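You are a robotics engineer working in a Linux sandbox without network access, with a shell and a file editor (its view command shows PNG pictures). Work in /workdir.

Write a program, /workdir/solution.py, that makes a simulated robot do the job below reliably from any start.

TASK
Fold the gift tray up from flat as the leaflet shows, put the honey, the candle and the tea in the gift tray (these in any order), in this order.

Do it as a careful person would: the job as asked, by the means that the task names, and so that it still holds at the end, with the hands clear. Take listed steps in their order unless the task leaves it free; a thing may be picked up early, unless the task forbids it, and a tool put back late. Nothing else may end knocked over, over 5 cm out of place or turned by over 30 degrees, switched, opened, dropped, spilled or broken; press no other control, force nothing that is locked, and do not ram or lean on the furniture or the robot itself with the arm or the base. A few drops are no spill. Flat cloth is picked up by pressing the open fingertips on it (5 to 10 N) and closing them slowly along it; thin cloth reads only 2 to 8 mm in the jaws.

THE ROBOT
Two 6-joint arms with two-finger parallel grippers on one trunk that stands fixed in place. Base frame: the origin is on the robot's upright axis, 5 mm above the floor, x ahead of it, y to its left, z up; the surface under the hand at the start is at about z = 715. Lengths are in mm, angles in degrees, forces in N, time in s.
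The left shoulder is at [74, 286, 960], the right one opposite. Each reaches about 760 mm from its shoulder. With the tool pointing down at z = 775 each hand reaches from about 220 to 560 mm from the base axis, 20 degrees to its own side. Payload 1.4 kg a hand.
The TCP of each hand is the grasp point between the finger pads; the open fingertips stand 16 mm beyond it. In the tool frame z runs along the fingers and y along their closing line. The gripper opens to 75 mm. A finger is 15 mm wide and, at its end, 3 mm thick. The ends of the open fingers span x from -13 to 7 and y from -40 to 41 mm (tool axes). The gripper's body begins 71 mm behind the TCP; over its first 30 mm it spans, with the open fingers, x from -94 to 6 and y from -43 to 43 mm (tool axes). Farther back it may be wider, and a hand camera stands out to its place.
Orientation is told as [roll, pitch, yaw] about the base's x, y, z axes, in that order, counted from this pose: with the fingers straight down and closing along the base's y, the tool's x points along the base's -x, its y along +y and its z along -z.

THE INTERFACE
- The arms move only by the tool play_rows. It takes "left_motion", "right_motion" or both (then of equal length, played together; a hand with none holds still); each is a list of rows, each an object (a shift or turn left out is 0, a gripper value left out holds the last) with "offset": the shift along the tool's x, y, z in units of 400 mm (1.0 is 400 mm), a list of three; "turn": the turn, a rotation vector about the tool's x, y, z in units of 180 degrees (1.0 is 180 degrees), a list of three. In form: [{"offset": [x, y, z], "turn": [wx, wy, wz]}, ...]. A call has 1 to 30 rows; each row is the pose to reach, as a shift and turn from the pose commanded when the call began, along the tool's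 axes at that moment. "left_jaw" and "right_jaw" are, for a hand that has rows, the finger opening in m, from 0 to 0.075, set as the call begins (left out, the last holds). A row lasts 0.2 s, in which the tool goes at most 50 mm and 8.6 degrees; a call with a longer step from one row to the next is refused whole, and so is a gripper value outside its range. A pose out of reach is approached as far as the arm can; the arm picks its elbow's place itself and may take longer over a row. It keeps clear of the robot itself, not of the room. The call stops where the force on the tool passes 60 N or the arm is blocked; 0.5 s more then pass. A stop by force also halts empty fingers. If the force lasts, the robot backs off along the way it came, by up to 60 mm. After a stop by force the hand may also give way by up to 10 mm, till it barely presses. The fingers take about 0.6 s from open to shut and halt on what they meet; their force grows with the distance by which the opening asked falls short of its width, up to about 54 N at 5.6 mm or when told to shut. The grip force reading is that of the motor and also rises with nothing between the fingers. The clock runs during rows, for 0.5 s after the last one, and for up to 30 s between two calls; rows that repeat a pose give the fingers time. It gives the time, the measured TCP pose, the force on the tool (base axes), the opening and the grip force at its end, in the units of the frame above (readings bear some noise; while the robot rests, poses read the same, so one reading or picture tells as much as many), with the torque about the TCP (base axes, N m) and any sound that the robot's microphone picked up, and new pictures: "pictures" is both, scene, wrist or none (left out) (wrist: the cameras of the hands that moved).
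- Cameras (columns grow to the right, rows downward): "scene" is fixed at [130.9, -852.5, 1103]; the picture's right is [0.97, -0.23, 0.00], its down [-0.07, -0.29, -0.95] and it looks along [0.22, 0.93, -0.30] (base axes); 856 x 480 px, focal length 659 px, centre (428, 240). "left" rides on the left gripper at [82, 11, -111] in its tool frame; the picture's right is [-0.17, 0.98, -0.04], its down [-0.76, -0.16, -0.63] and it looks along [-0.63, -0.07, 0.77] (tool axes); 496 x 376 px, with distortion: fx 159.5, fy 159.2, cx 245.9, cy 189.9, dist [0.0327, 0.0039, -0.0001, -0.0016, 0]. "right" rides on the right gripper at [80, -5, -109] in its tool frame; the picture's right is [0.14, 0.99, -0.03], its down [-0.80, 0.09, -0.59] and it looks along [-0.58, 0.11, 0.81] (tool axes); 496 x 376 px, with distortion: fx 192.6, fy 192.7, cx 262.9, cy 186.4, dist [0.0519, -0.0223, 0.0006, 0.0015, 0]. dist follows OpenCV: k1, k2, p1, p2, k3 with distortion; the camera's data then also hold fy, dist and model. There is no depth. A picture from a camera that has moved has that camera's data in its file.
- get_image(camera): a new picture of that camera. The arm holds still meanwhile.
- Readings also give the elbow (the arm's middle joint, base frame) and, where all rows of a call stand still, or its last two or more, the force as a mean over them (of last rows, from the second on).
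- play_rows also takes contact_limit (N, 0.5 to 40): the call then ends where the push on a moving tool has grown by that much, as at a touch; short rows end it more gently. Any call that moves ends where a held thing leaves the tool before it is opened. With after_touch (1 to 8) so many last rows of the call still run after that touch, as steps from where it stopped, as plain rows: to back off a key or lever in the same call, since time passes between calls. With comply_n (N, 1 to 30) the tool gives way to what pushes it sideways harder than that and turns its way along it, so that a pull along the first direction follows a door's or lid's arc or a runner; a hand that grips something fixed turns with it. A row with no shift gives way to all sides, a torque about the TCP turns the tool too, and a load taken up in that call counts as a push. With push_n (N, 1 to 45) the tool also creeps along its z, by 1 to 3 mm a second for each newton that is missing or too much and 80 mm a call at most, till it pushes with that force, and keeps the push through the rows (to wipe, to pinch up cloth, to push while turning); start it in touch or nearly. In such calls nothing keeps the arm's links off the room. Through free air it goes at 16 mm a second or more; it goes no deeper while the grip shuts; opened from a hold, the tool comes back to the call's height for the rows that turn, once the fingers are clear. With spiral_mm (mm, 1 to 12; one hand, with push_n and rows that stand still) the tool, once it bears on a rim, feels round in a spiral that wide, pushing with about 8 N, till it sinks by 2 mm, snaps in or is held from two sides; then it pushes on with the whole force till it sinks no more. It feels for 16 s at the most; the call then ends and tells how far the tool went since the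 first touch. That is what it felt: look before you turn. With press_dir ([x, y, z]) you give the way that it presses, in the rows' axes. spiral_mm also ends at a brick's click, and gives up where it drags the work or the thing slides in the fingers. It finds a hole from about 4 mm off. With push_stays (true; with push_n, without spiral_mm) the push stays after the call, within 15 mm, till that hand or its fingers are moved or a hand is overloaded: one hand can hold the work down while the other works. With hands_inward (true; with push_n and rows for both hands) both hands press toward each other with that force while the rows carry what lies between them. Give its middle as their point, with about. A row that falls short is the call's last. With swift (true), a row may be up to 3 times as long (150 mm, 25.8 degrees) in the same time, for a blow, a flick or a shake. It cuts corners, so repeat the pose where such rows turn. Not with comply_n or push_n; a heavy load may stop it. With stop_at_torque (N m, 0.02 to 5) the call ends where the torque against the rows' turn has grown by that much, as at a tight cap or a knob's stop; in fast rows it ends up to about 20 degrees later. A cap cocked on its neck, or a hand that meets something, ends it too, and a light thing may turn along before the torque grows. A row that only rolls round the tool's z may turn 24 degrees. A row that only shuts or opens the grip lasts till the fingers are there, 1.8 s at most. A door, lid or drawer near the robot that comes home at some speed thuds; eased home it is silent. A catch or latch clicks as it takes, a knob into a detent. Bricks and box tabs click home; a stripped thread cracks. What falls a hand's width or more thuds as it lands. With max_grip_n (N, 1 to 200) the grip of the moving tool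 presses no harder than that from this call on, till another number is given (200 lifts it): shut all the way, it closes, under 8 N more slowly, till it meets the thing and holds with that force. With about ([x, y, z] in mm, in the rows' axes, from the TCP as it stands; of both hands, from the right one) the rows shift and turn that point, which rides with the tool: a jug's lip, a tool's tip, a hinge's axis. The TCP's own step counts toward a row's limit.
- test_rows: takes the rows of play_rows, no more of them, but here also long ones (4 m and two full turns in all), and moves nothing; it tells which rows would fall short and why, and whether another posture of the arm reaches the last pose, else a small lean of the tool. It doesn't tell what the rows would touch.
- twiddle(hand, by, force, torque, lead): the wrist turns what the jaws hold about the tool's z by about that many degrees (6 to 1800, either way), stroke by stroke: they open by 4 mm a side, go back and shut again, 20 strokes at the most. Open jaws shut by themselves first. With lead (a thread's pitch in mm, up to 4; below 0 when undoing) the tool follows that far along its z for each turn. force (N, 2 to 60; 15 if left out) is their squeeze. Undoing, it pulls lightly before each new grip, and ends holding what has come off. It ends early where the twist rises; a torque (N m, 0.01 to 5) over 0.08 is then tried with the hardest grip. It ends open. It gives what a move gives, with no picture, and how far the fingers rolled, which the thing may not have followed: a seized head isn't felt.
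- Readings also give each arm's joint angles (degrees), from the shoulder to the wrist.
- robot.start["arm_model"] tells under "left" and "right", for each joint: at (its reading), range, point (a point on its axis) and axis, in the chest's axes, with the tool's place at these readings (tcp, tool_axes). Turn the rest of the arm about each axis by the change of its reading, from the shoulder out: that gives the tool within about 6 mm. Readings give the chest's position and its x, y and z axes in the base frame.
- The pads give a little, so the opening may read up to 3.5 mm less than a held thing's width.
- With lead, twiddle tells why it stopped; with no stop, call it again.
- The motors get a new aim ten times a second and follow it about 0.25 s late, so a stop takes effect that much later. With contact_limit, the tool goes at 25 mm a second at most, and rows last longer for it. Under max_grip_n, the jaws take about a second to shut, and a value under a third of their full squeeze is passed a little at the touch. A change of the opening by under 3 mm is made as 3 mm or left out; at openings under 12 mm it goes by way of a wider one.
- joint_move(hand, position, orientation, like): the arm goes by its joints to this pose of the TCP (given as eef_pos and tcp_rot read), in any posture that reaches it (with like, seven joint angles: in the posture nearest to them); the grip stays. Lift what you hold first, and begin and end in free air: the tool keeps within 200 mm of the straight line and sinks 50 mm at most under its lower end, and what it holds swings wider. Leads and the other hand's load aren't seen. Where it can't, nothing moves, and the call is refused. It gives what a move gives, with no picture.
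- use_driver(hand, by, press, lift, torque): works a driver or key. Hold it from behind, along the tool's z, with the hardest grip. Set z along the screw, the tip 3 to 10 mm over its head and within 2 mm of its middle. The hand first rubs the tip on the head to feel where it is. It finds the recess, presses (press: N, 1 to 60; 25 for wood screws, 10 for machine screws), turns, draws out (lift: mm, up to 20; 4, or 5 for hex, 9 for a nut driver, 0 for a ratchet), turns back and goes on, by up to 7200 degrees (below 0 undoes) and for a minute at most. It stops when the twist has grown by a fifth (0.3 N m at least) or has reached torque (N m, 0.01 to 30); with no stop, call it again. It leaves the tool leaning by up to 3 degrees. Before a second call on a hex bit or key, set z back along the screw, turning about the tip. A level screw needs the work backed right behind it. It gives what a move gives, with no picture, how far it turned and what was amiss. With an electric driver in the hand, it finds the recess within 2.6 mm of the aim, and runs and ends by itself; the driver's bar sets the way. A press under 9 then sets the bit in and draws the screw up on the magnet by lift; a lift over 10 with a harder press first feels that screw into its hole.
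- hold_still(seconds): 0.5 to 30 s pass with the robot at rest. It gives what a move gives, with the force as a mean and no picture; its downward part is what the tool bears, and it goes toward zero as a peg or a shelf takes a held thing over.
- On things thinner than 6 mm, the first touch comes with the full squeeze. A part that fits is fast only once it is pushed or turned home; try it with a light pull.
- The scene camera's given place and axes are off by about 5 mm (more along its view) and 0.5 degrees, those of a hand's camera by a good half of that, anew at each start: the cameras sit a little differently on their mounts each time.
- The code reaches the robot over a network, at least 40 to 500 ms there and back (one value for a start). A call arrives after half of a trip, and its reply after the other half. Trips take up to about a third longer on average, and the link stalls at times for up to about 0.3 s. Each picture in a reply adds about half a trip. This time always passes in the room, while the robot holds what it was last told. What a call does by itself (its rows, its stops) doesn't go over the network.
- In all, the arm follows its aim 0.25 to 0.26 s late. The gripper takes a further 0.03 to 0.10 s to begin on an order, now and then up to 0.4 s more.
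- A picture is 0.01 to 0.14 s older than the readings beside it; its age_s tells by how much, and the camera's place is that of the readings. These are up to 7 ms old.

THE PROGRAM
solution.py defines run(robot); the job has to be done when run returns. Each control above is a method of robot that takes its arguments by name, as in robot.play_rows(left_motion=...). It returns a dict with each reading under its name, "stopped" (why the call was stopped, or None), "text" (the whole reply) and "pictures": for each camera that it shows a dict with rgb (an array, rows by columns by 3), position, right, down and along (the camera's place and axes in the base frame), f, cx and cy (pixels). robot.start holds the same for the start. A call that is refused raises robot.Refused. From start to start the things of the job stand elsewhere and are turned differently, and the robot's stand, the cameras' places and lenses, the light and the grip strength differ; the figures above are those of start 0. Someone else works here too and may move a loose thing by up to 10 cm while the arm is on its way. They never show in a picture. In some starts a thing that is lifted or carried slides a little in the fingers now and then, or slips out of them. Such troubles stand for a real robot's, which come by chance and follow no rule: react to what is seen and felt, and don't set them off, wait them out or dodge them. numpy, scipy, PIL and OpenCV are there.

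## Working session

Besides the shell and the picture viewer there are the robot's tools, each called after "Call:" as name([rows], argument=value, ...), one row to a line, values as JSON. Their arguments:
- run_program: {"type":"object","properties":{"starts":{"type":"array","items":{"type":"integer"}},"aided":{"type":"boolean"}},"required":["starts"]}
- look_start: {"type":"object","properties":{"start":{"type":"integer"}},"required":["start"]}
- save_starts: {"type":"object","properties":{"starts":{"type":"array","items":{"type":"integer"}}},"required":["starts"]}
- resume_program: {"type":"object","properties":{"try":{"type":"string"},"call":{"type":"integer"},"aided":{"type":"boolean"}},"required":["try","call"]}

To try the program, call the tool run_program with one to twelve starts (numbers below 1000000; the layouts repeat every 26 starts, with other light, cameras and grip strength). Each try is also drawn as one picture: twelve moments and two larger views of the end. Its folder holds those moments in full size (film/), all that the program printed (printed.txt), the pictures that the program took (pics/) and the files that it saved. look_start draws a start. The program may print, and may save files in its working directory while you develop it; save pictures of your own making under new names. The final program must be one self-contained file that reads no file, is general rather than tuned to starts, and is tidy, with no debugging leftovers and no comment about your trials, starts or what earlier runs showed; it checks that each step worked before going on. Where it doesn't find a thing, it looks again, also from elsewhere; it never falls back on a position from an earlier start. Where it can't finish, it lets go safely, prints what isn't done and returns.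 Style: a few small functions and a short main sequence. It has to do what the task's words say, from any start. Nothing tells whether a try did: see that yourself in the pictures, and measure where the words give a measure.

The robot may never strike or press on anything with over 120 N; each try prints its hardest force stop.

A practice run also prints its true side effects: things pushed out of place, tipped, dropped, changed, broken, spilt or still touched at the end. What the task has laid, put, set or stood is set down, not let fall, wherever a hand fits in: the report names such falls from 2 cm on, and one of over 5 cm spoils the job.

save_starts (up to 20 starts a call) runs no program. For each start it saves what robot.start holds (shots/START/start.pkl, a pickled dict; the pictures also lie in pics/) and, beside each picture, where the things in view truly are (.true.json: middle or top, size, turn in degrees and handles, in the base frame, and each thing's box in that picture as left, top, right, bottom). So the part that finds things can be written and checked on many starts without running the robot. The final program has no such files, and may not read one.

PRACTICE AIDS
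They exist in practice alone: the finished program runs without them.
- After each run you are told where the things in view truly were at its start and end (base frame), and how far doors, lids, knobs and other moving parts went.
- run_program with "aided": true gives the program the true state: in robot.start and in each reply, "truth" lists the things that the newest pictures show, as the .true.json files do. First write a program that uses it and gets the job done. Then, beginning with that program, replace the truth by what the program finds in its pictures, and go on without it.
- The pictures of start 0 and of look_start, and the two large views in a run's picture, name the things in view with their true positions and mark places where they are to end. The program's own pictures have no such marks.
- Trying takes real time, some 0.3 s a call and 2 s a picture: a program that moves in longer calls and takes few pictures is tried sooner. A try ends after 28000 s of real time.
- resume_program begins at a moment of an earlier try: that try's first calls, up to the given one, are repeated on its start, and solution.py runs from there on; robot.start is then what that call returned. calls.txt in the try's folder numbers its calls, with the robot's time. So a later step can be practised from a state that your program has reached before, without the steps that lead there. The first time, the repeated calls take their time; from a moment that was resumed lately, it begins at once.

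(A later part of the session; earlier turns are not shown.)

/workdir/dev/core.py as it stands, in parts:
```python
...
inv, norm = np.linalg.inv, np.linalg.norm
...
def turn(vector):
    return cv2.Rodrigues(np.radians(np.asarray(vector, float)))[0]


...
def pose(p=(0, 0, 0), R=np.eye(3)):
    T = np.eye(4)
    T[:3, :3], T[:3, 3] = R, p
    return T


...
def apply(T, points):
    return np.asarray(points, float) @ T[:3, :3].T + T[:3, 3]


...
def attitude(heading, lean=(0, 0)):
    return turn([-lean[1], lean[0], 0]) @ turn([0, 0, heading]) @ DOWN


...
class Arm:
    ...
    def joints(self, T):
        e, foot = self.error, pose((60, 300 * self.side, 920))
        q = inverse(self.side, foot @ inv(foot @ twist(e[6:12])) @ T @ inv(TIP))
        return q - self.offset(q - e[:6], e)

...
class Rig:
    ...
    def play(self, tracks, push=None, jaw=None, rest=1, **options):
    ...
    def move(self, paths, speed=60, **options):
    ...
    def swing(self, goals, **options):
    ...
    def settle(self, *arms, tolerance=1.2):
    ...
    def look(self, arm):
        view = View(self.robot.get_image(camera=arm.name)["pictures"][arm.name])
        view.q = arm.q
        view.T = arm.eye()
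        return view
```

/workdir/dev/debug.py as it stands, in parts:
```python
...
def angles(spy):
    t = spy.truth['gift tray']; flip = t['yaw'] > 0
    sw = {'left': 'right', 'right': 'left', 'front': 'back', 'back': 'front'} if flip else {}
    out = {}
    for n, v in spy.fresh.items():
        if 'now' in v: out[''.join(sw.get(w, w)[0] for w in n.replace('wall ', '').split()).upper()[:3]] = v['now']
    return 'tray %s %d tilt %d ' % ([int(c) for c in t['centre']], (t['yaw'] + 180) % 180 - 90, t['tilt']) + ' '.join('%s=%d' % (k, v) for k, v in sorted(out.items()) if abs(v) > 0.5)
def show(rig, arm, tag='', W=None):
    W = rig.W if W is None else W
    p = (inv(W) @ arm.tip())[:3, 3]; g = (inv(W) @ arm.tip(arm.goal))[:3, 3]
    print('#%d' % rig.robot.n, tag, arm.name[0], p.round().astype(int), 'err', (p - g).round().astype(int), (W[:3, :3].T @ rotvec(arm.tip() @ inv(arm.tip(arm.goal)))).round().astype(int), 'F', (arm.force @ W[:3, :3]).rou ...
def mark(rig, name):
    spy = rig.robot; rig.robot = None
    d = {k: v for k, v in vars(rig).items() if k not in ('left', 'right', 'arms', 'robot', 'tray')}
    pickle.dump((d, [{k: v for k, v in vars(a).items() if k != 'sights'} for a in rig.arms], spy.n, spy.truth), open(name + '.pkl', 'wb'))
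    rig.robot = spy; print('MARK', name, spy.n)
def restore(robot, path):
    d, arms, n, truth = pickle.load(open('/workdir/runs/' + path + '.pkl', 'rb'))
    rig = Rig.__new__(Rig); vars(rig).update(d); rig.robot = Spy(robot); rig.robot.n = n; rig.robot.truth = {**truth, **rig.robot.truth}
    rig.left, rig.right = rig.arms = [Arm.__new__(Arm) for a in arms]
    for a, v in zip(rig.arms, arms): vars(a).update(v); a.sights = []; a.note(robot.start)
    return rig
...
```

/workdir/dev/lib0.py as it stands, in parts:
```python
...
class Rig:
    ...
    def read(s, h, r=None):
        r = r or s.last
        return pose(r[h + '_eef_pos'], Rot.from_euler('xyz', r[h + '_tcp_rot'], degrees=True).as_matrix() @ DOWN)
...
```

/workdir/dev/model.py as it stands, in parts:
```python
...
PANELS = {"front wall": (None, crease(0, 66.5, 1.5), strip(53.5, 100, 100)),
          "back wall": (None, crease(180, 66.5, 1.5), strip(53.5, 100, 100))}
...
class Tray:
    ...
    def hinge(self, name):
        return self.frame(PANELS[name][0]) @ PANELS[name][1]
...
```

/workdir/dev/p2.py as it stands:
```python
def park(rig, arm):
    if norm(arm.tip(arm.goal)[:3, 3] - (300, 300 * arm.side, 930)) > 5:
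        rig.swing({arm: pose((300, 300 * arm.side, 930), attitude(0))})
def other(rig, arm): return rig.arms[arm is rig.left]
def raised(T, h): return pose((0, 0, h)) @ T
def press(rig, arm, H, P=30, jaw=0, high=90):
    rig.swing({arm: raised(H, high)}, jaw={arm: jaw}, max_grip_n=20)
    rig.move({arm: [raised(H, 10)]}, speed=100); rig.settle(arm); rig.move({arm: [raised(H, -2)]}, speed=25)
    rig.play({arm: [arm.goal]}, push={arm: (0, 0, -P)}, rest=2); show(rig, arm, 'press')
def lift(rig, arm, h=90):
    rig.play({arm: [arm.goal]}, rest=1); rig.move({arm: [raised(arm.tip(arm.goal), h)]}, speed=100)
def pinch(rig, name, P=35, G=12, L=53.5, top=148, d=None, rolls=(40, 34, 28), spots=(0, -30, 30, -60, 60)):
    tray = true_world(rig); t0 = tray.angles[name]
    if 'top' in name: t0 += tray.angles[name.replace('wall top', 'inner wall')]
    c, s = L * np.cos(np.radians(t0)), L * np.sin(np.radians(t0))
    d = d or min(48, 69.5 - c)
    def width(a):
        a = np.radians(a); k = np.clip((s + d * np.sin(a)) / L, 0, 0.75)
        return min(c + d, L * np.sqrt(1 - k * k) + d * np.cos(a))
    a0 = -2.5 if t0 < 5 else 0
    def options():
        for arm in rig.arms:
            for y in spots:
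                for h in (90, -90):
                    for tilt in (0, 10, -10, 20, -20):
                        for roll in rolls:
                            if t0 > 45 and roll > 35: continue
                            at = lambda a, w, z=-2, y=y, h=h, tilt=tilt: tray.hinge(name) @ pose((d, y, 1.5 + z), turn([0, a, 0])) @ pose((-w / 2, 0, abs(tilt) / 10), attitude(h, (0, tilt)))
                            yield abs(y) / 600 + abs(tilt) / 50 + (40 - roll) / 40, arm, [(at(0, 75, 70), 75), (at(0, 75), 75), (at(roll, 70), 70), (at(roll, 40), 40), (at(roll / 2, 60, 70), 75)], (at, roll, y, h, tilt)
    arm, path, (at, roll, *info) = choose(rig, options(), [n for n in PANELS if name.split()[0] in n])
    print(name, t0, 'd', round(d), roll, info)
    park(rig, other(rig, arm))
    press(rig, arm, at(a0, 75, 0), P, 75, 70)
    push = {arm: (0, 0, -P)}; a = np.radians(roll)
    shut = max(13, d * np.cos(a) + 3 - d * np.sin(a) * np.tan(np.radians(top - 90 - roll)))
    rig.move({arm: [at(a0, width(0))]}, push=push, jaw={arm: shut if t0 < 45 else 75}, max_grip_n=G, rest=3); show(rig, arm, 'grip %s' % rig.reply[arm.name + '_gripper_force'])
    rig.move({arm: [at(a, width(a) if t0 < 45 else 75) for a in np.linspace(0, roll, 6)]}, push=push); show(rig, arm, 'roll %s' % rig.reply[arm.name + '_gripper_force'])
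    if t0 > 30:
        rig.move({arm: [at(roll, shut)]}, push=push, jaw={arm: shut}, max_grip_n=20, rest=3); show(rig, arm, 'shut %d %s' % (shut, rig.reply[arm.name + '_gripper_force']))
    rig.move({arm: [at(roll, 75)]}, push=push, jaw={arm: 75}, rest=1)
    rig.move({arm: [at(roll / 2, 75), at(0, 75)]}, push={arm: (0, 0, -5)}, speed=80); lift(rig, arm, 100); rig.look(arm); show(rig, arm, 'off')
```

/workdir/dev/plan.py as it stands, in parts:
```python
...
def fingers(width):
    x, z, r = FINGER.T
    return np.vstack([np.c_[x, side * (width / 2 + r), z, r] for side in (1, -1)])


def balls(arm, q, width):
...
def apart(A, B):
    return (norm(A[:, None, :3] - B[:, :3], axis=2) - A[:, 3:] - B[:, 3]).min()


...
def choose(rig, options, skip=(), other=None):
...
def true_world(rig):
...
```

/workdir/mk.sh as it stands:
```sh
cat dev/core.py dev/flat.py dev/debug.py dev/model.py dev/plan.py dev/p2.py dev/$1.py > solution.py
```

Call:
resume_program(try="023_start9", call=22, aided=true)

```text
start 9: the program ran to its end; ended at 252 s after 140 calls; force stops 0; side effects: none; picture: runs/024_start9/film.png
truly, at the start (base frame, mm): gift tray middle [353.0, 17.0, 718.0], turned -99.0 degrees; honey middle [322.0, 348.0, 748.0], turned -45.0 degrees; gift tray inside top [357.0, 16.0, 719.0], turned -99.0 degrees; candle middle [386.0, -283.0, 753.0], turned -118.0 degrees; tea middle [491.0, -239.0, 755.0], turned 45.0 degrees; gift tray right wall top middle [328.0, -141.0, 718.0], turned to 0.0 degrees (shut 90.0, open 0.0); gift tray right inner wall middle [324.0, -170.0, 718.0], turned to 0.0 degrees (shut 90.0, open 0.0); gift tray right outer wall middle [333.0, -112.0, 718.0], turned to 0.0 degrees (shut 90.0, open 0.0);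 gift tray left front ear middle [283.0, 159.0, 718.0], turned to 0.0 degrees (shut 90.0, open 0.0); gift tray right back ear middle [424.0, -125.0, 718.0], turned to 0.0 degrees (shut 90.0, open 0.0); gift tray left outer wall middle [373.0, 145.0, 718.0], turned to 0.0 degrees (shut 90.0, open 0.0); gift tray front wall middle [261.0, 31.0, 718.0], turned to 0.0 degrees (shut 90.0, open 0.0); gift tray left wall top middle [378.0, 175.0, 718.0], turned to 0.0 degrees (shut 90.0, open 0.0); gift tray left inner wall middle [383.0, 204.0, 718.0], turned to 0.0 degrees (shut 90.0, open 0.0); gift tray right front ear middle [242.0, -97.0, 718.0], turned to 0.0 degrees (shut 90.0, open 0.0); gift tray left back ear middle [464.0, 131.0, 718.0], turned to 0.0 degrees (shut 90.0, open 0.0)
truly, at the end (base frame, mm): gift tray middle [356.0, 17.0, 718.0], turned -102.0 degrees; honey middle [322.0, 348.0, 748.0], turned -45.0 degrees; gift tray inside top [359.0, 16.0, 719.0], turned -102.0 degrees; candle middle [386.0, -283.0, 753.0], turned -118.0 degrees; tea middle [491.0, -239.0, 755.0], turned 45.0 degrees; gift tray front wall middle [282.0, 33.0, 743.0], turned to 69.8 degrees (shut 90.0, open 0.0); gift tray right front ear middle [255.0, -94.0, 742.0], turned to -0.1 degrees (shut 90.0, open 0.0); gift tray right outer wall middle [328.0, -110.0, 718.0], turned to 0.2 degrees (shut 90.0, open 0.0); gift tray left front ear middle [309.0, 159.0, 742.0], turned to 0.0 degrees (shut 90.0, open 0.0); gift tray back wall middle [429.0, 1.0, 743.0], turned to 71.1 degrees (shut 90.0, open 0.0); gift tray right wall top middle [322.0, -140.0, 718.0], turned to 0.0 degrees (shut 90.0, open 0.0); gift tray right back ear middle [402.0, -126.0, 742.0], turned to -0.5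 degrees (shut 90.0, open 0.0); gift tray left outer wall middle [383.0, 144.0, 718.0], turned to 0.1 degrees (shut 90.0, open 0.0); gift tray right inner wall middle [316.0, -168.0, 718.0], turned to 0.0 degrees (shut 90.0, open 0.0); gift tray left wall top middle [389.0, 173.0, 718.0], turned to 0.0 degrees (shut 90.0, open 0.0); gift tray left back ear middle [456.0, 128.0, 742.0], turned to -0.5 degrees (shut 90.0, open 0.0)
truly, parts that move: gift tray right wall top turns from 90 (shut) to 0 (open) degrees: 0 at the start, 0 to 0 on the way, 0 at the end; gift tray right inner wall turns from 90 (shut) to 0 (open) degrees: 0 at the start, 0 to 0 on the way, 0 at the end; gift tray right outer wall turns from 90 (shut) to 0 (open) degrees: 0 at the start, 0 to 0.4 on the way, 0.2 at the end; gift tray left front ear turns from 90 (shut) to 0 (open) degrees: 0 at the start, 0 to 0 on the way, 0 at the end; gift tray right back ear turns from 90 (shut) to 0 (open) degrees: 0 at the start, -5.6 to 0 on the way, -0.5 at the end; gift tray left outer wall turns from 90 (shut) to 0 (open) degrees: 0 at the start, 0 to 0.3 on the way, 0.1 at the end; gift tray front wall turns from 90 (shut) to 0 (open) degrees: 0 at the start, 0 to 131.4 on the way, 69.8 at the end; gift tray left wall top turns from 90 (shut) to 0 (open) degrees: 0 at the start, 0 to 0 on the way, 0 at the end
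 0 BW=71
#101 roll 0.1 r [-65 -30  16] err [11  0 -6] [ 1 -3  4] F [ 2 11 28] w 32.5 tray [356, 18, 718] -12 tilt 0 BW=71 FW=1
#106 off r [-86 -29 101] err [2 1 0] [0 0 0] F [ 0  0 -2] w 74.9 tray [356, 18, 718] -12 tilt 0 BW=71 FW=1
   choose right cost 0.05 slab 1.1
front wall 1.7 d 16 40 [-30, 90, 0]
#112 press r [-91 -30   0] err [-3  0  1] [0 0 0] F [ 2  3 36] w 74.9 tray [356, 18, 718] -12 tilt 0 BW=71 FW=1
#113 grip 9.4 r [-88 -30   0] err [-3  0  1] [-1  0  0] F [-3  2 34] w 70.5 tray [355, 18, 718] -13 tilt 0 BW=71 FW=1
#114 roll 0.0 r [-59 -29  11] err [ 17   1 -11] [ 1 -4  5] F [ 2 10 28] w 12.0 tray [354, 18, 718] -12 tilt 0 BW=71 FW=2
#119 off r [-86 -28 102] err [2 2 1] [ 0 -1  0] F [ 0  1 -1] w 74.9 tray [354, 18, 718] -12 tilt 0 BW=71 FW=2
   choose right cost 0.05 slab 1.0
front wall 2.5 d 16 40 [-30, 90, 0]
#126 press r [-90 -27   0] err [-3  3  1] [0 0 0] F [ 1  4 37] w 74.9 tray [354, 18, 718] -12 tilt 0 BW=71 FW=2
#127 grip 10.4 r [-88 -28   0] err [-2  2  1] [-1  0  0] F [-2  2 34] w 70.7 tray [353, 18, 718] -13 tilt 0 BW=71 FW=2
#128 roll 0.1 r [-76 -29  23] err [-1  1  2] [-1 -1  2] F [-2 10 27] w 56.9 tray [356, 17, 718] -12 tilt 0 BW=71 FW=49
#133 off r [-87 -26 103] err [1 4 3] [1 0 0] F [ 0  0 -1] w 74.9 tray [356, 17, 718] -12 tilt 0 BW=71 FW=21
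   choose right cost 0.05 slab 1.3
front wall 21.8 d 20 40 [-30, 90, 0]
#140 press r [-86 -30   1] err [-2  0  0] [-1 -1  0] F [-3  3 35] w 74.6 tray [356, 17, 718] -12 tilt 0 BW=71 FW=21
#141 grip 16.5 r [-80 -30   1] err [1 0 0] [-2 -3  1] F [-4  3 32] w 65.3 tray [356, 17, 718] -12 tilt 0 BW=71 FW=21
#142 roll 9.2 r [-68 -28  22] err [0 2 3] [-1 -1  2] F [ 1 12 28] w 52.5 tray [356, 17, 718] -12 tilt 0 BW=71 FW=78
#147 off r [-82 -30 104] err [3 1 3] [ 0 -1  0] F [-1  0 -1] w 74.6 tray [356, 17, 718] -12 tilt 0 BW=71 FW=36
   choose right cost 0.05 margin 1.4
front wall 36.9 d 27 40 [-30, 90, 0]
#154 press r [-79 -28   0] err [-1  2  0] [ 0 -2  0] F [-5  3 35] w 74.1 tray [356, 17, 718] -12 tilt 0 BW=71 FW=36
#155 grip 14.8 r [-73 -28   1] err [1 2 0] [-1 -3  1] F [-5  3 33] w 64.0 tray [356, 17, 718] -12 tilt 0 BW=71 FW=37
#156 roll 5.1 r [-49 -27  13] err [12  3 -6] [ 2 -3  4] F [ 4  9 27] w 17.2 tray [356, 17, 718] -12 tilt 0 BW=71 FW=129
#157 shut 17 1.1 r [-49 -28   9] err [-2  2  2] [ 0 -1  4] F [ 1 11 28] w 16.6 tray [356, 17, 718] -12 tilt 0 BW=71 FW=131
#162 off r [-75 -27 104] err [2 3 3] [0 0 0] F [-1  0 -2] w 74.6 tray [356, 17, 718] -12 tilt 0 BW=71 FW=69
MARK front 162
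```

```bash
cd /workdir; sed -n 18,46p runs/024_start9/printed.txt | cut -c1-150; ls runs/024_start9/film
```

```text
#64 off l [ 91   1 106] err [4 1 5] [ 0 -1  0] F [ 3 -2 -2] w 74.6 tray [361, 19, 718] -13 tilt 0 BW=29
   choose left cost 0.00 
back wall 29.9 d 23 40 [0, 90, 0]
#71 press l [82 -8  6] err [ 1 -8  5] [-2  0 -1] F [ 4 -1 40] w 74.1 tray [358, 18, 718] -12 tilt 0 BW=23
#72 grip 12.5 l [80 -9  8] err [ 1 -9  7] [-2  0 -1] F [ 7 -1 34] w 68.1 tray [358, 18, 718] -12 tilt 0 BW=24
#73 roll 10.1 l [63 -8 27] err [ 0 -9  9] [-2 -2 -3] F [-11   6  43] w 52.5 tray [358, 18, 718] -12 tilt 0 BW=85
#78 off l [ 85  -3 102] err [ 5 -3  1] [-1 -1  0] F [ 0 -1 -2] w 74.9 tray [358, 18, 718] -12 tilt 0 BW=40
   choose left cost 0.00 
back wall 40.6 d 29 40 [0, 90, 0]
#85 press l [76 -3  6] err [ 1 -3  5] [-1  1  0] F [ 7 -3 41] w 74.6 tray [356, 18, 718] -12 tilt 0 BW=37
#86 grip 8.5 l [72 -5  7] err [ 0 -5  6] [-2  1 -1] F [ 8 -3 32] w 69.4 tray [356, 18, 718] -12 tilt 0 BW=38
#87 roll 0.2 l [49 -3 18] err [-10  -3  -1] [-2  1 -1] F [-10   5  42] w 28.3 tray [356, 18, 718] -12 tilt 0 BW=121
#88 shut 19 3.1 l [44 -3 15] err [-1 -3  8] [-1 -3  0] F [-13   5  49] w 18.7 tray [356, 18, 718] -12 tilt 0 BW=137 LBE=-5 RBE=-5
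#93 off l [ 78   1 104] err [3 1 3] [0 0 0] F [ 1  0 -1] w 74.6 tray [357, 18, 718] -12 tilt 0 BW=71
MARK back 93
   choose right cost 0.05 slab 1.2
front wall 0.1 d 16 40 [-30, 90, 0]
#99 press r [-91 -29   0] err [-3  1  1] [0 0 0] F [ 1  2 37] w 74.9 tray [357, 18, 718] -12 tilt 0 BW=71
#100 grip 9.3 r [-88 -30   0] err [-3  0  1] [-1  0  0] F [-3  1 35] w 72.3 tray [356, 18, 718] -13 tilt 0 BW=71
#101 roll 0.1 r [-65 -30  16] err [11  0 -6] [ 1 -3  4] F [ 2 11 28] w 32.5 tray [356, 18, 718] -12 tilt 0 BW=71 FW=1
#106 off r [-86 -29 101] err [2 1 0] [0 0 0] F [ 0  0 -2] w 74.9 tray [356, 18, 718] -12 tilt 0 BW=71 FW=1
   choose right cost 0.05 slab 1.1
front wall 1.7 d 16 40 [-30, 90, 0]
#112 press r [-91 -30   0] err [-3  0  1] [0 0 0] F [ 2  3 36] w 74.9 tray [356, 18, 718] -12 tilt 0 BW=71 FW=1
#113 grip 9.4 r [-88 -30   0] err [-3  0  1] [-1  0  0] F [-3  2 34] w 70.5 tray [355, 18, 718] -13 tilt 0 BW=71 FW=1
#114 roll 0.0 r [-59 -29  11] err [ 17   1 -11] [ 1 -4  5] F [ 2 10 28] w 12.0 tray [354, 18, 718] -12 tilt 0 BW=71 FW=2
#119 off r [-86 -28 102] err [2 2 1] [ 0 -1  0] F [ 0  1 -1] w 74.9 tray [354, 18, 718] -12 tilt 0 BW=71 FW=2
   choose right cost 0.05 slab 1.0
front wall 2.5 d 16 40 [-30, 90, 0]
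00_0s.png
01_25s.png
02_44s.png
03_62s.png
04_80s.png
05_98s.png
06_109s.png
07_130s.png
08_156s.png
09_186s.png
10_219s.png
11_252s.png
```

View /workdir/runs/024_start9/film.png

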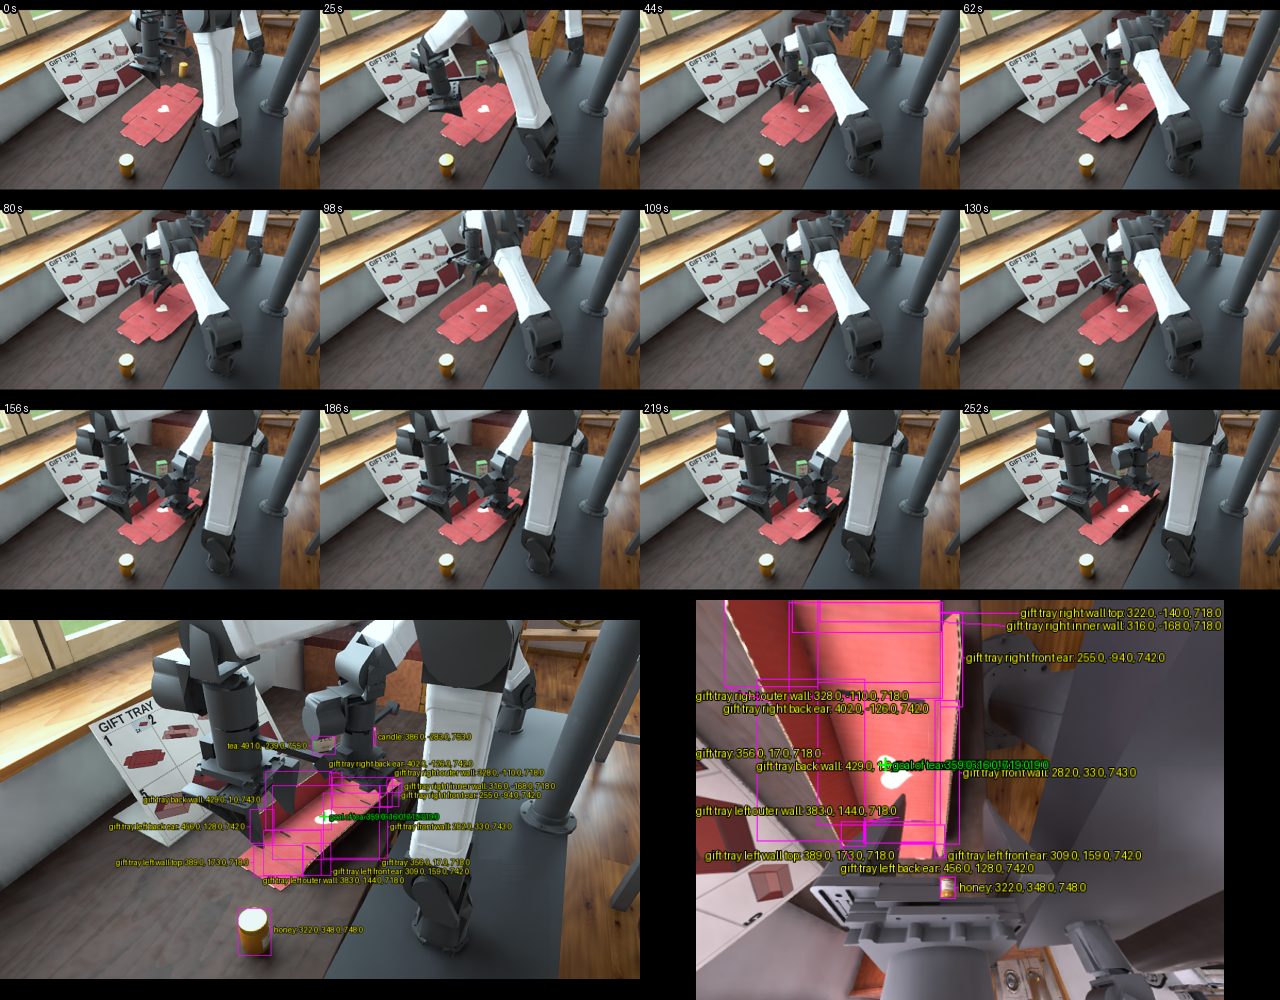

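```bash
cd /workdir && sed -n 1,18p runs/024_start9/printed.txt | grep -v choose | cut -c1-150; sed -n 28,33p runs/024_start9/calls.txt | cut -c1-250
```

```text
back wall 0.0 d 16 40 [0, 90, 0]
#29 press l [89 -4  5] err [ 1 -4  5] [-1 -1  0] F [ 0  0 37] w 74.9 tray [353, 17, 718] -9 tilt 0 
#30 grip 15.1 l [87 -5  6] err [ 2 -5  7] [-1 -1  0] F [ 4 -1 30] w 68.9 tray [354, 17, 718] -9 tilt 0 
#31 roll 9.6 l [74 -6 30] err [-1 -6  8] [-2 -1 -1] F [-7  5 43] w 61.6 tray [354, 17, 718] -9 tilt 0 BW=55
#36 off l [ 91   1 105] err [3 1 4] [0 0 0] F [ 1 -1 -1] w 74.6 tray [354, 17, 718] -9 tilt 0 BW=23
back wall 23.9 d 21 40 [0, 90, 0]
#43 press l [87 -4  6] err [ 4 -4  5] [-1  0  0] F [ 4 -2 38] w 74.9 tray [359, 18, 718] -12 tilt 0 
#44 grip 9.3 l [83 -6  7] err [ 3 -6  7] [-2  0 -1] F [ 3  0 32] w 68.4 tray [359, 18, 718] -12 tilt 0 
#45 roll 0.1 l [56 -4 15] err [-11  -4  -4] [-2  1 -1] F [-11   4  42] w 15.9 tray [359, 18, 718] -12 tilt 0 BW=10
#50 off l [ 87   1 104] err [4 0 3] [-1 -1  0] F [-2  1 -2] w 74.6 tray [360, 19, 718] -13 tilt 0 BW=10
back wall 10.0 d 17 40 [0, 90, 0]
#57 press l [90 -5  7] err [ 3 -5  6] [-1  0  0] F [ 5 -3 40] w 74.1 tray [361, 19, 718] -13 tilt 0 BW=9
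#58 grip 12.3 l [87 -7  8] err [ 3 -7  7] [-2  0 -1] F [ 8 -3 32] w 69.4 tray [361, 19, 718] -13 tilt 0 BW=10
#59 roll 13.4 l [76 -7 30] err [ 2 -7  9] [-2 -2 -1] F [-11   4  43] w 58.0 tray [361, 19, 718] -13 tilt 0 BW=64
#64 off l [ 91   1 106] err [4 1 5] [ 0 -1  0] F [ 3 -2 -2] w 74.6 tray [361, 19, 718] -13 tilt 0 BW=29
28 43.6 s play_rows
29 45.4 s play_rows
30 46.8 s play_rows
31 49.9 s play_rows
32 50.9 s play_rows
33 53.6 s play_rows
```

```bash
cd /workdir && python3 - <<'E'
s=open('dev/p2.py').read()
s=s.replace("d = d or min(48, 69.5 - c)","d = d or min(48, (69.5 if t0 < 12 else 72) - c)")
s=s.replace("    press(rig, arm, at(a0, 75, 0), P, 75, 70)\n","    press(rig, arm, at(a0, 75, 0), P, 75, 70, tray.hinge(name)[:3, 0] * (0 if t0 < 12 else min(0, 62 - c - d)))\n")
s=s.replace("""def press(rig, arm, H, P=30, jaw=0, high=90):
    rig.swing({arm: raised(H, high)}, jaw={arm: jaw}, max_grip_n=20)
    rig.move({arm: [raised(H, 10)]}, speed=100); rig.settle(arm)""","""def press(rig, arm, H, P=30, jaw=0, high=90, aside=(0, 0, 0)):
    rig.swing({arm: raised(pose(aside) @ H, high)}, jaw={arm: jaw}, max_grip_n=20)
    rig.move({arm: [raised(pose(aside) @ H, 9), raised(H, 7)]}, speed=80); rig.settle(arm)""")
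s+='''
def leans(arm, T, angles=(0, 10, 20, 30)):
    d = np.array([60, 300 * arm.side]) - T[:2, 3]; d /= norm(d)
    return [(a, a * d) for a in angles]
def sweep(arm, path):
    return np.vstack([balls(arm, arm.joints(T), w) for T, w in path])
def hold(rig, arm, end, swept, P=25):
    tray = rig.tray
    def options():
        for x in (0, -20, 20):
            for y in (45, 65):
                T = tray.T @ pose((x, y * end, 3))
                for a, lean in leans(arm, T, (0, 12, 24, 36)):
                    for h in range(-150, 151, 30):
                        H = pose(T[:3, 3], attitude(h, lean))
                        yield abs(x) / 400 + (y - 45) / 400 + a / 120, arm, [(raised(H, 80), 0), (raised(H, 35), 0), (H, 0)], (x, y, a, h)
    _, path, info = choose(rig, options(), other=swept); print('hold', info)
    press(rig, arm, path[-1][0], P)
def ear(rig, name, top=163, r=42, held=False):
    tray = true_world(rig); t0 = tray.angles[name]; H = tray.hinge(name); up = np.sign(PANELS[name][2][0][1]); end = 1 if 'left' in name else -1
    arm = rig.arms[end < 0]; low = fingers(0)[fingers(0)[:, 2] > -30]
    def at(t, R, out=0):
        F = H @ pose(R=turn([0, t, 0]))
        return pose(apply(F, (-r, 22 * up, -1.5 - out - (low[:, :3] @ R.T @ F[:3, 2] + low[:, 3]).max())), R)
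    def options():
        for a, lean in leans(arm, H):
            for h in range(-150, 151, 15):
                R = attitude(h, lean)
                path = [raised(at(t0, R, 10), 60), at(t0, R, 10)] + [at(t, R) for t in np.linspace(t0, top, 9)] + [at(top - 30, R), raised(at(top - 50, R), 60)]
                yield a / 100 + 0.1 * (1 + end * R[:, 0] @ tray.T[:3, 1]), arm, [(T, 0) for T in path], (a, h)
    o = other(rig, arm)
    _, path, info = choose(rig, options(), [name], balls(o, o.goal, 0) if held else None); print(name, t0, info)
    if not held: park(rig, arm); hold(rig, o, -end, sweep(arm, path))
    path = [T for T, w in path]
    rig.swing({arm: path[0]}, jaw={arm: 0}, max_grip_n=20)
    rig.move({arm: path[1:7]}); show(rig, arm, 'half')
    rig.move({arm: path[7:-2]}); show(rig, arm, 'top'); rig.settle(arm); show(rig, arm, 'top')
    rig.move({arm: path[-2:] + [raised(path[-1], 40)]}); rig.look(arm); show(rig, arm, 'off')
'''
open('dev/p2.py','w').write(s)
E
cat > dev/e15.py <<'E'
def run(robot):
    rig = restore(robot, '024_start9/front'); L, R = rig.arms; W = rig.W
    for name in ('front wall', 'back wall'): pinch(rig, name, top=155)
    mark(rig, 'walls')
    ear(rig, 'left back ear'); ear(rig, 'left front ear', held=True); lift(rig, R)
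    mark(rig, 'left')
    ear(rig, 'right back ear'); ear(rig, 'right front ear', held=True); lift(rig, L)
    mark(rig, 'ears')
E
sh mk.sh e15
```

```text
(no output)
```

Call:
resume_program(try="024_start9", call=162, aided=true)

```text
start 9: the program crashed; ended at 395 s after 68 calls; force stops 0; side effects: gift is still touched; picture: runs/025_start9/film.png
truly, at the start (base frame, mm): gift tray middle [353.0, 17.0, 718.0], turned -99.0 degrees; honey middle [322.0, 348.0, 748.0], turned -45.0 degrees; gift tray inside top [357.0, 16.0, 719.0], turned -99.0 degrees; candle middle [386.0, -283.0, 753.0], turned -118.0 degrees; tea middle [491.0, -239.0, 755.0], turned 45.0 degrees; gift tray right wall top middle [328.0, -141.0, 718.0], turned to 0.0 degrees (shut 90.0, open 0.0); gift tray right inner wall middle [324.0, -170.0, 718.0], turned to 0.0 degrees (shut 90.0, open 0.0); gift tray right outer wall middle [333.0, -112.0, 718.0], turned to 0.0 degrees (shut 90.0, open 0.0); gift tray left front ear middle [283.0, 159.0, 718.0], turned to 0.0 degrees (shut 90.0, open 0.0); gift tray right back ear middle [424.0, -125.0, 718.0], turned to 0.0 degrees (shut 90.0, open 0.0); gift tray left outer wall middle [373.0, 145.0, 718.0], turned to 0.0 degrees (shut 90.0, open 0.0); gift tray front wall middle [261.0, 31.0, 718.0], turned to 0.0 degrees (shut 90.0, open 0.0); gift tray left wall top middle [378.0, 175.0, 718.0], turned to 0.0 degrees (shut 90.0, open 0.0); gift tray left inner wall middle [383.0, 204.0, 718.0], turned to 0.0 degrees (shut 90.0, open 0.0); gift tray right front ear middle [242.0, -97.0, 718.0], turned to 0.0 degrees (shut 90.0, open 0.0); gift tray left back ear middle [464.0, 131.0, 718.0], turned to 0.0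 degrees (shut 90.0, open 0.0)
truly, at the end (base frame, mm): gift tray middle [352.0, 19.0, 718.0], turned -101.0 degrees; honey middle [322.0, 348.0, 748.0], turned -45.0 degrees; gift tray inside top [355.0, 18.0, 719.0], turned -101.0 degrees; candle middle [386.0, -283.0, 753.0], turned -118.0 degrees; tea middle [491.0, -239.0, 755.0], turned 45.0 degrees; gift tray left front ear middle [317.0, 129.0, 755.0], turned to 87.3 degrees (shut 90.0, open 0.0); gift tray left outer wall middle [377.0, 146.0, 718.0], turned to 0.0 degrees (shut 90.0, open 0.0); gift tray left back ear middle [431.0, 104.0, 756.0], turned to 91.3 degrees (shut 90.0, open 0.0); gift tray front wall middle [272.0, 35.0, 740.0], turned to 57.5 degrees (shut 90.0, open 0.0); gift tray back wall middle [434.0, 2.0, 738.0], turned to 48.0 degrees (shut 90.0, open 0.0); gift tray left wall top middle [383.0, 175.0, 718.0], turned to 0.0 degrees (shut 90.0, open 0.0); gift tray right back ear middle [392.0, -91.0, 756.0], turned to 90.8 degrees (shut 90.0, open 0.0); gift tray left inner wall middle [389.0, 204.0, 718.0], turned to 0.0 degrees (shut 90.0, open 0.0); gift tray right outer wall middle [326.0, -109.0, 718.0], turned to 0.0 degrees (shut 90.0, open 0.0); gift tray right wall top middle [320.0, -138.0, 718.0], turned to 0.0 degrees (shut 90.0, open 0.0); gift tray right front ear middle [248.0, -93.0, 739.0], turned to -0.1 degrees (shut 90.0, open 0.0)
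truly, parts that move: gift tray right wall top turns from 90 (shut) to 0 (open) degrees: 0 at the start, 0 to 0 on the way, 0 at the end; gift tray right inner wall turns from 90 (shut) to 0 (open) degrees: 0 at the start, 0 to 0 on the way, 0 at the end; gift tray right outer wall turns from 90 (shut) to 0 (open) degrees: 0 at the start, 0 to 0.4 on the way, 0 at the end; gift tray left front ear turns from 90 (shut) to 0 (open) degrees: 0 at the start, 0 to 157.2 on the way, 87.3 at the end; gift tray right back ear turns from 90 (shut) to 0 (open) degrees: 0 at the start, -5.6 to 160.6 on the way, 90.8 at the end; gift tray left outer wall turns from 90 (shut) to 0 (open) degrees: 0 at the start, 0 to 0.3 on the way, 0 at the end; gift tray front wall turns from 90 (shut) to 0 (open) degrees: 0 at the start, 0 to 131.4 on the way, 57.5 at the end; gift tray left wall top turns from 90 (shut) to 0 (open) degrees: 0 at the start, 0 to 0 on the way, 0 at the end
 [70 61 30] err [0 0 1] [0 0 0] F [ 3  0 -1] w 0.0 tray [351, 18, 718] -11 tilt 0 BW=52 FW=69 LBE=163
#205 off l [ 52  86 146] err [-1 -4 -1] [-1  0  0] F [ 1  0 -2] w 0.0 tray [351, 18, 718] -11 tilt 0 BW=49 FW=69 LBE=91
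   choose left cost 0.30 margin 0.9 slab 0.4 card 1.2 other 0.0
left front ear 0.0 (30, 75)
#207 half l [-41 116  32] err [-4  3 -4] [1 1 0] F [-2  1 -2] w 0.0 tray [351, 18, 718] -11 tilt 0 BW=49 FW=72 LBE=91 LFE=74
#208 top l [-54  66  31] err [0 3 1] [0 0 0] F [0 1 2] w 0.0 tray [351, 18, 718] -11 tilt 0 BW=49 FW=60 LBE=91 LFE=156
#210 top l [-54  62  29] err [ 0 -1 -1] [0 0 0] F [0 0 2] w 0.0 tray [351, 18, 718] -11 tilt 0 BW=49 FW=58 LBE=91 LFE=157
#212 off l [-36  88 135] err [-1 -3 -2] [0 0 0] F [ 0 -1 -1] w 0.0 tray [351, 18, 718] -11 tilt 0 BW=49 FW=57 LBE=91 LFE=87
MARK left 214
   choose right cost 0.12 things 1.3
right back ear -0.5 (0, 0)
   choose left cost 0.10 other 1.1
hold (0, 45, 12, 0)
#222 press l [-3 47  3] err [-3  2  2] [0 0 0] F [-2  1 32] w 0.0 tray [351, 19, 718] -11 tilt 0 BW=49 FW=57 LBE=91 LFE=87
#224 half r [  50 -121   42] err [-1 -2 -2] [0 0 0] F [ 0 -1 -2] w 0.5 tray [352, 19, 718] -11 tilt 0 BW=63 FW=57 LBE=91 LFE=87 RBE=71
#225 top r [ 62 -65  31] err [-4 -3  0] [0 1 0] F [-4 -4  1] w 0.5 tray [352, 19, 718] -11 tilt 0 BW=49 FW=57 LBE=91 LFE=87 RBE=156
#228 top r [ 67 -62  32] err [2 0 1] [0 0 0] F [1 2 0] w 0.5 tray [352, 19, 718] -11 tilt 0 BW=48 FW=57 LBE=91 LFE=87 RBE=160
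#230 off r [ 49 -94 145] err [ 2  1 -1] [0 0 0] F [-1  0 -2] w 0.5 tray [352, 19, 718] -11 tilt 0 BW=48 FW=57 LBE=91 LFE=87 RBE=90
   choose right cost 0.01 margin -0.3
Traceback (most recent call last):
  File "solution.py", line 517, in run
    ear(rig, 'right back ear'); ear(rig, 'right front ear', held=True); lift(rig, L)
                                ~~~^^^^^^^^^^^^^^^^^^^^^^^^^^^^^^^^^^^
  File "solution.py", line 504, in ear
    _, path, info = choose(rig, options(), [name], balls(o, o.goal, 0) if held else None); print(name, t0, info)
                    ~~~~~~^^^^^^^^^^^^^^^^^^^^^^^^^^^^^^^^^^^^^^^^^^^^^^^^^^^^^^^^^^^^^^^
  File "solution.py", line 420, in choose
    if min(best[3].values()) < 0: raise RuntimeError('no way')
                                  ^^^^^^^^^^^^^^^^^^^^^^^^^^^^
RuntimeError: no way
```

```bash
cd /workdir; sed -n 1,24p runs/025_start9/printed.txt | cut -c1-150
```

```text
   choose right cost 0.20 
front wall 69.8 d 48 34 [-30, 90, 0]
#169 press r [-58 -31   0] err [-2  0 -1] [-1 -2  1] F [-3  3 36] w 74.6 tray [356, 17, 718] -12 tilt 0 BW=71 FW=69
#170 grip 0.1 r [-56 -31   0] err [-5 -1  0] [-2 -2  1] F [-6  4 34] w 74.4 tray [356, 17, 718] -12 tilt 0 BW=71 FW=69
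#171 roll 0.1 r [-51 -33  22] err [-1 -3  0] [-1 -1  4] F [-3  7 30] w 73.6 tray [356, 17, 718] -12 tilt 0 BW=71 FW=81
#172 shut 26 12.1 r [-70 -35  25] err [-41  -5  17] [-3 11 -2] F [-2 14 27] w 53.3 tray [356, 16, 718] -12 tilt 0 BW=71 FW=73
#177 off r [-56 -30 101] err [0 0 0] [0 0 0] F [ 0  1 -2] w 74.9 tray [359, 16, 718] -12 tilt 0 BW=71 FW=69
   choose left cost 0.15 
back wall 71.0 d 48 34 [0, 90, 0]
#182 press l [55 -3  6] err [-1 -3  5] [-1  0  0] F [ 6 -2 39] w 74.1 tray [359, 16, 718] -12 tilt 0 BW=71 FW=69
#183 grip 0.2 l [56 -3  8] err [ 4 -3  7] [-1 -1  0] F [ 9 -2 31] w 73.8 tray [358, 16, 718] -12 tilt 0 BW=71 FW=69
#184 roll 0.1 l [49 -4 29] err [-1 -4  8] [-2  0 -1] F [-4  3 46] w 73.1 tray [358, 16, 718] -12 tilt 0 BW=85 FW=69
#185 shut 26 0.1 l [34 -2 20] err [ 5 -2 12] [ 0 -3  0] F [-8  4 49] w 40.8 tray [359, 16, 718] -12 tilt 0 BW=124 FW=69
#190 off l [ 59   5 101] err [3 5 0] [0 0 0] F [ 0  0 -2] w 74.9 tray [351, 18, 718] -11 tilt 0 BW=44 FW=69
MARK walls 190
   choose left cost 0.00 
left back ear -0.5 (0, 75)
   choose right cost 0.15 other 1.0
hold (-20, 45, 12, 120)
#198 press r [-23 -45   2] err [-3  0  1] [0 0 0] F [-1 -2 33] w 0.3 tray [351, 18, 718] -11 tilt 0 BW=44 FW=69
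#200 half l [ 55 117  43] err [ 1 -1 -2] [0 0 0] F [ 4  1 -3] w 0.0 tray [351, 18, 718] -11 tilt 0 BW=65 FW=69 LBE=73
#201 top l [71 64 29] err [0 3 0] [1 0 0] F [-4  3  1] w 0.0 tray [351, 18, 718] -11 tilt 0 BW=53 FW=69 LBE=164
#203 top l [70 61 30] err [0 0 1] [0 0 0] F [ 3  0 -1] w 0.0 tray [351, 18, 718] -11 tilt 0 BW=52 FW=69 LBE=163
#205 off l [ 52  86 146] err [-1 -4 -1] [-1  0  0] F [ 1  0 -2] w 0.0 tray [351, 18, 718] -11 tilt 0 BW=49 FW=69 LBE=91
```

```bash
cd /workdir && python3 - <<'E'
s=open('dev/p2.py').read()
s+='''
def flatten(rig, name, top=162, r=37, wait=5):
    tray = true_world(rig); t0 = tray.angles[name]; a0 = np.clip(t0 - 85, -20, 0)
    def options():
        for arm in rig.arms:
            for y in (0, -30, 30, -60, 60):
                for h in (90, -90):
                    for tilt in (0, 10, -10, 20, -20):
                        for roll in (42, 36):
                            def at(t, a, w, r=r, y=y, h=h, tilt=tilt):
                                return tray.hinge(name) @ pose(turn([0, t, 0]) @ (-r, y, -1.5), turn([0, a, 0])) @ pose((w / 2, 0, 0), attitude(h, (0, tilt)))
                            path = [(at(t0, a0, 3, 110), 50), (at(t0, a0, 3), 50), (at(90 + roll, roll, 3), 3), (at(top, 0, 30), 30), (at(90, 0, 30, 120), 30)]
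                            yield abs(y) / 600 + abs(tilt) / 70 + (42 - roll) / 30, arm, path, (at, roll, y, h, tilt)
    arm, path, (at, roll, *info) = choose(rig, options(), [n for n in PANELS if name.split()[0] in n])
    print('flatten', name, t0, roll, info); park(rig, other(rig, arm))
    rig.swing({arm: path[0][0]}, jaw={arm: 50}, max_grip_n=25)
    rig.move({arm: [at(t0, a0, 3)]}); rig.settle(arm)
    rig.play({arm: [arm.goal]}, jaw={arm: 0}, rest=3); show(rig, arm, 'grip')
    rig.move({arm: [at(90 + a, a, 3) for a in np.linspace(a0, roll, 6)]}, push={arm: (0, 0, -6)}, speed=90); show(rig, arm, 'roll')
    rig.move({arm: [at(95 + roll, roll - 8, 15)]}, push={arm: (0, 0, -9)}, jaw={arm: 15}); show(rig, arm, 'open')
    rig.move({arm: [at(150, 18, 30)]}, push={arm: (0, 0, -9)}, jaw={arm: 30}); show(rig, arm, 'open')
    rig.move({arm: [at(top, 0, 30)]}, push={arm: (0, 0, -9)}); show(rig, arm, 'flat')
    rig.robot.hold_still(seconds=wait); show(rig, arm, 'flat')
    rig.move({arm: [at(t, 0, 50) for t in (150, 130, 110, 90, 75)]}, jaw={arm: 50}); show(rig, arm, 'back')
    lift(rig, arm); rig.look(arm); show(rig, arm, 'off')
'''
a=s.index('def ear('); b=s.index('def flatten')
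s=s[:a]+'''def ear(rig, name, top=153, r=48, h0=15):
    tray = true_world(rig); t0 = tray.angles[name]; H = tray.hinge(name); up = np.sign(PANELS[name][2][0][1]); end = 1 if 'left' in name else -1
    arm = rig.arms[end < 0]; low = fingers(0)[fingers(0)[:, 2] > -30]
    def bulge(t, R): return (low[:, :3] @ R.T @ H[:3, :3] @ turn([0, t, 0])[:, 2] + low[:, 3]).max()
    def at(t, R, out=0):
        return pose(apply(H @ pose(R=turn([0, t, 0])), (-r, h0 * up, -1.5 - out - bulge(t, R))), R)
    def options():
        for a, lean in leans(arm, H):
            for h in range(-150, 151, 15):
                for b in (0, 12):
                    R = attitude(h, lean); S = attitude(h, lean + b * H[:2, 2])
                    path = [raised(at(t0, R, 10), 60), at(t0, R, 10)] + [at(t0 + (top - t0) * s, attitude(h, lean + s * b * H[:2, 2])) for s in np.linspace(0, 1, 9)] + [at(115, S), at(80, S), raised(at(80, S), 90)]
                    yield a / 100 + (bulge(t0, R) + bulge(90, R) + 2 * bulge(top, S)) / 150 - b / 200, arm, [(T, 0) for T in path], (a, h, b)
    o = other(rig, arm)
    _, path, info = choose(rig, options(), [name]); print(name, t0, info)
    if not o.push.any() or apart(sweep(arm, path), balls(o, o.goal, 0)) < 15:
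        park(rig, arm)
        if o.push.any(): lift(rig, o)
        hold(rig, o, -end, sweep(arm, path))
    path = [T for T, w in path]
    rig.swing({arm: path[0]}, jaw={arm: 0}, max_grip_n=20)
    rig.move({arm: path[1:7]}); show(rig, arm, 'half')
    rig.move({arm: path[7:-3]}); show(rig, arm, 'top')
    rig.move({arm: path[-3:-1]}); show(rig, arm, 'back')
    rig.move({arm: path[-1:]}); rig.look(arm); show(rig, arm, 'off')
'''+s[b:]
open('dev/p2.py','w').write(s)
E
cat > dev/e15.py <<'E'
def run(robot):
    rig = restore(robot, '024_start9/front'); L, R = rig.arms; W = rig.W
    for name in ('front wall', 'back wall'): flatten(rig, name)
    mark(rig, 'walls')
    ear(rig, 'left back ear'); ear(rig, 'left front ear'); lift(rig, R)
    mark(rig, 'left')
    ear(rig, 'right back ear'); ear(rig, 'right front ear'); lift(rig, L)
    mark(rig, 'ears')
E
sh mk.sh e15
```

```text
(no output)
```

Call:
resume_program(try="024_start9", call=162, aided=true)

```text
start 9: the program crashed; ended at 394 s after 63 calls; force stops 0; side effects: gift is still touched; picture: runs/026_start9/film.png
truly, at the start (base frame, mm): gift tray middle [353.0, 17.0, 718.0], turned -99.0 degrees; honey middle [322.0, 348.0, 748.0], turned -45.0 degrees; gift tray inside top [357.0, 16.0, 719.0], turned -99.0 degrees; candle middle [386.0, -283.0, 753.0], turned -118.0 degrees; tea middle [491.0, -239.0, 755.0], turned 45.0 degrees; gift tray right wall top middle [328.0, -141.0, 718.0], turned to 0.0 degrees (shut 90.0, open 0.0); gift tray right inner wall middle [324.0, -170.0, 718.0], turned to 0.0 degrees (shut 90.0, open 0.0); gift tray right outer wall middle [333.0, -112.0, 718.0], turned to 0.0 degrees (shut 90.0, open 0.0); gift tray left front ear middle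 [283.0, 159.0, 718.0], turned to 0.0 degrees (shut 90.0, open 0.0); gift tray right back ear middle [424.0, -125.0, 718.0], turned to 0.0 degrees (shut 90.0, open 0.0); gift tray left outer wall middle [373.0, 145.0, 718.0], turned to 0.0 degrees (shut 90.0, open 0.0); gift tray front wall middle [261.0, 31.0, 718.0], turned to 0.0 degrees (shut 90.0, open 0.0); gift tray left wall top middle [378.0, 175.0, 718.0], turned to 0.0 degrees (shut 90.0, open 0.0); gift tray left inner wall middle [383.0, 204.0, 718.0], turned to 0.0 degrees (shut 90.0, open 0.0); gift tray right front ear middle [242.0, -97.0, 718.0], turned to 0.0 degrees (shut 90.0, open 0.0); gift tray left back ear middle [464.0, 131.0, 718.0], turned to 0.0 degrees (shut 90.0, open 0.0)
truly, at the end (base frame, mm): gift tray middle [362.0, 25.0, 718.0], turned -107.0 degrees; honey middle [322.0, 348.0, 748.0], turned -45.0 degrees; gift tray inside top [366.0, 24.0, 719.0], turned -107.0 degrees; candle middle [386.0, -283.0, 753.0], turned -118.0 degrees; tea middle [491.0, -239.0, 755.0], turned 45.0 degrees; gift tray left front ear middle [349.0, 141.0, 751.0], turned to 77.7 degrees (shut 90.0, open 0.0); gift tray left outer wall middle [401.0, 149.0, 718.0], turned to 0.0 degrees (shut 90.0, open 0.0); gift tray left back ear middle [436.0, 114.0, 749.0], turned to 75.8 degrees (shut 90.0, open 0.0); gift tray front wall middle [291.0, 48.0, 743.0], turned to 72.4 degrees (shut 90.0, open 0.0); gift tray left wall top middle [409.0, 178.0, 718.0], turned to 0.0 degrees (shut 90.0, open 0.0); gift tray right back ear middle [372.0, -91.0, 749.0], turned to 75.0 degrees (shut 90.0, open 0.0); gift tray back wall middle [431.0, 4.0, 744.0], turned to 76.7 degrees (shut 90.0, open 0.0); gift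 tray left inner wall middle [418.0, 206.0, 718.0], turned to 0.0 degrees (shut 90.0, open 0.0); gift tray right outer wall middle [323.0, -99.0, 718.0], turned to 0.0 degrees (shut 90.0, open 0.0); gift tray right wall top middle [314.0, -127.0, 718.0], turned to 0.0 degrees (shut 90.0, open 0.0); gift tray right front ear middle [253.0, -76.0, 742.0], turned to -0.1 degrees (shut 90.0, open 0.0)
truly, parts that move: gift tray right wall top turns from 90 (shut) to 0 (open) degrees: 0 at the start, 0 to 0 on the way, 0 at the end; gift tray right inner wall turns from 90 (shut) to 0 (open) degrees: 0 at the start, 0 to 0 on the way, 0 at the end; gift tray right outer wall turns from 90 (shut) to 0 (open) degrees: 0 at the start, 0 to 0.5 on the way, 0 at the end; gift tray left front ear turns from 90 (shut) to 0 (open) degrees: 0 at the start, 0 to 154.5 on the way, 77.7 at the end; gift tray right back ear turns from 90 (shut) to 0 (open) degrees: 0 at the start, -5.9 to 145.4 on the way, 75 at the end; gift tray left outer wall turns from 90 (shut) to 0 (open) degrees: 0 at the start, 0 to 0.1 on the way, 0 at the end; gift tray front wall turns from 90 (shut) to 0 (open) degrees: 0 at the start, 0 to 131.8 on the way, 72.4 at the end; gift tray left wall top turns from 90 (shut) to 0 (open) degrees: 0 at the start, 0 to 0 on the way, 0 at the end
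01 back l [ 22 120  20] err [-2  1 -2] [0 1 0] F [ 3 -1 -2] w 0.0 tray [360, 25, 718] -17 tilt 0 BW=80 FW=72 LBE=79 RBE=0
#203 off l [ 23 120 112] err [ 0  1 -1] [0 0 0] F [-1  0 -2] w 0.0 tray [360, 25, 718] -17 tilt 0 BW=80 FW=72 LBE=75 RBE=0
   choose left cost 0.14 
left front ear 0.0 (0, 75, 12)
#205 half l [-35 123  28] err [-6  1 -1] [0 1 0] F [-4  1  1] w 0.0 tray [360, 25, 718] -17 tilt 0 BW=80 FW=79 LBE=75 LFE=69 RBE=0
#206 top l [-50  64  24] err [-5  4  0] [1 1 0] F [0 0 2] w 0.0 tray [360, 25, 718] -17 tilt 0 BW=80 FW=75 LBE=75 LFE=154 RBE=0
#207 back l [-30 120  27] err [-2  1 -2] [0 0 0] F [ 4 -2 -1] w 0.0 tray [360, 25, 718] -17 tilt 0 BW=80 FW=72 LBE=75 LFE=79 RBE=0
#209 off l [-29 121 118] err [-1  2 -2] [0 0 0] F [ 0 -1 -1] w 0.0 tray [360, 25, 718] -17 tilt 0 BW=80 FW=72 LBE=75 LFE=79 RBE=0
MARK left 211
   choose right cost 0.19 margin 1.3 things 1.1 card 1.2
right back ear -0.7 (0, -75, 0)
   choose left cost 0.40 slab 0.5 card 0.5 other 0.4
hold (-20, 65, 36, 0)
#219 press l [-14  64   7] err [ 6 -1  6] [-1 -4  0] F [-10   3  35] w 0.0 tray [362, 26, 718] -17 tilt 0 BW=80 FW=72 LBE=75 LFE=78 RBE=0
#221 half r [  25 -124   20] err [-1 -3 -4] [0 0 0] F [ 1 -2 -1] w 0.0 tray [362, 25, 718] -17 tilt 0 BW=85 FW=72 LBE=75 LFE=77 RBE=70
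#222 top r [ 41 -65  20] err [-1 -4 -1] [-1  0  0] F [-2 -3  1] w 0.0 tray [362, 25, 718] -17 tilt 0 BW=77 FW=72 LBE=75 LFE=77 RBE=145
#223 back r [  21 -122   20] err [-3 -5 -4] [0 1 0] F [ 2  2 -1] w 0.0 tray [362, 25, 718] -17 tilt 0 BW=76 FW=72 LBE=75 LFE=77 RBE=78
#225 off r [  24 -119  113] err [ 0 -1  0] [0 0 0] F [ 0  0 -2] w 0.0 tray [362, 25, 718] -17 tilt 0 BW=76 FW=72 LBE=75 LFE=77 RBE=75
   choose right cost 0.32 slab -0.0 card 1.2
Traceback (most recent call last):
  File "solution.py", line 546, in run
    ear(rig, 'right back ear'); ear(rig, 'right front ear'); lift(rig, L)
                                ~~~^^^^^^^^^^^^^^^^^^^^^^^^
  File "solution.py", line 505, in ear
    _, path, info = choose(rig, options(), [name]); print(name, t0, info)
                    ~~~~~~^^^^^^^^^^^^^^^^^^^^^^^^
  File "solution.py", line 420, in choose
    if min(best[3].values()) < 0: raise RuntimeError('no way')
                                  ^^^^^^^^^^^^^^^^^^^^^^^^^^^^
RuntimeError: no way
```

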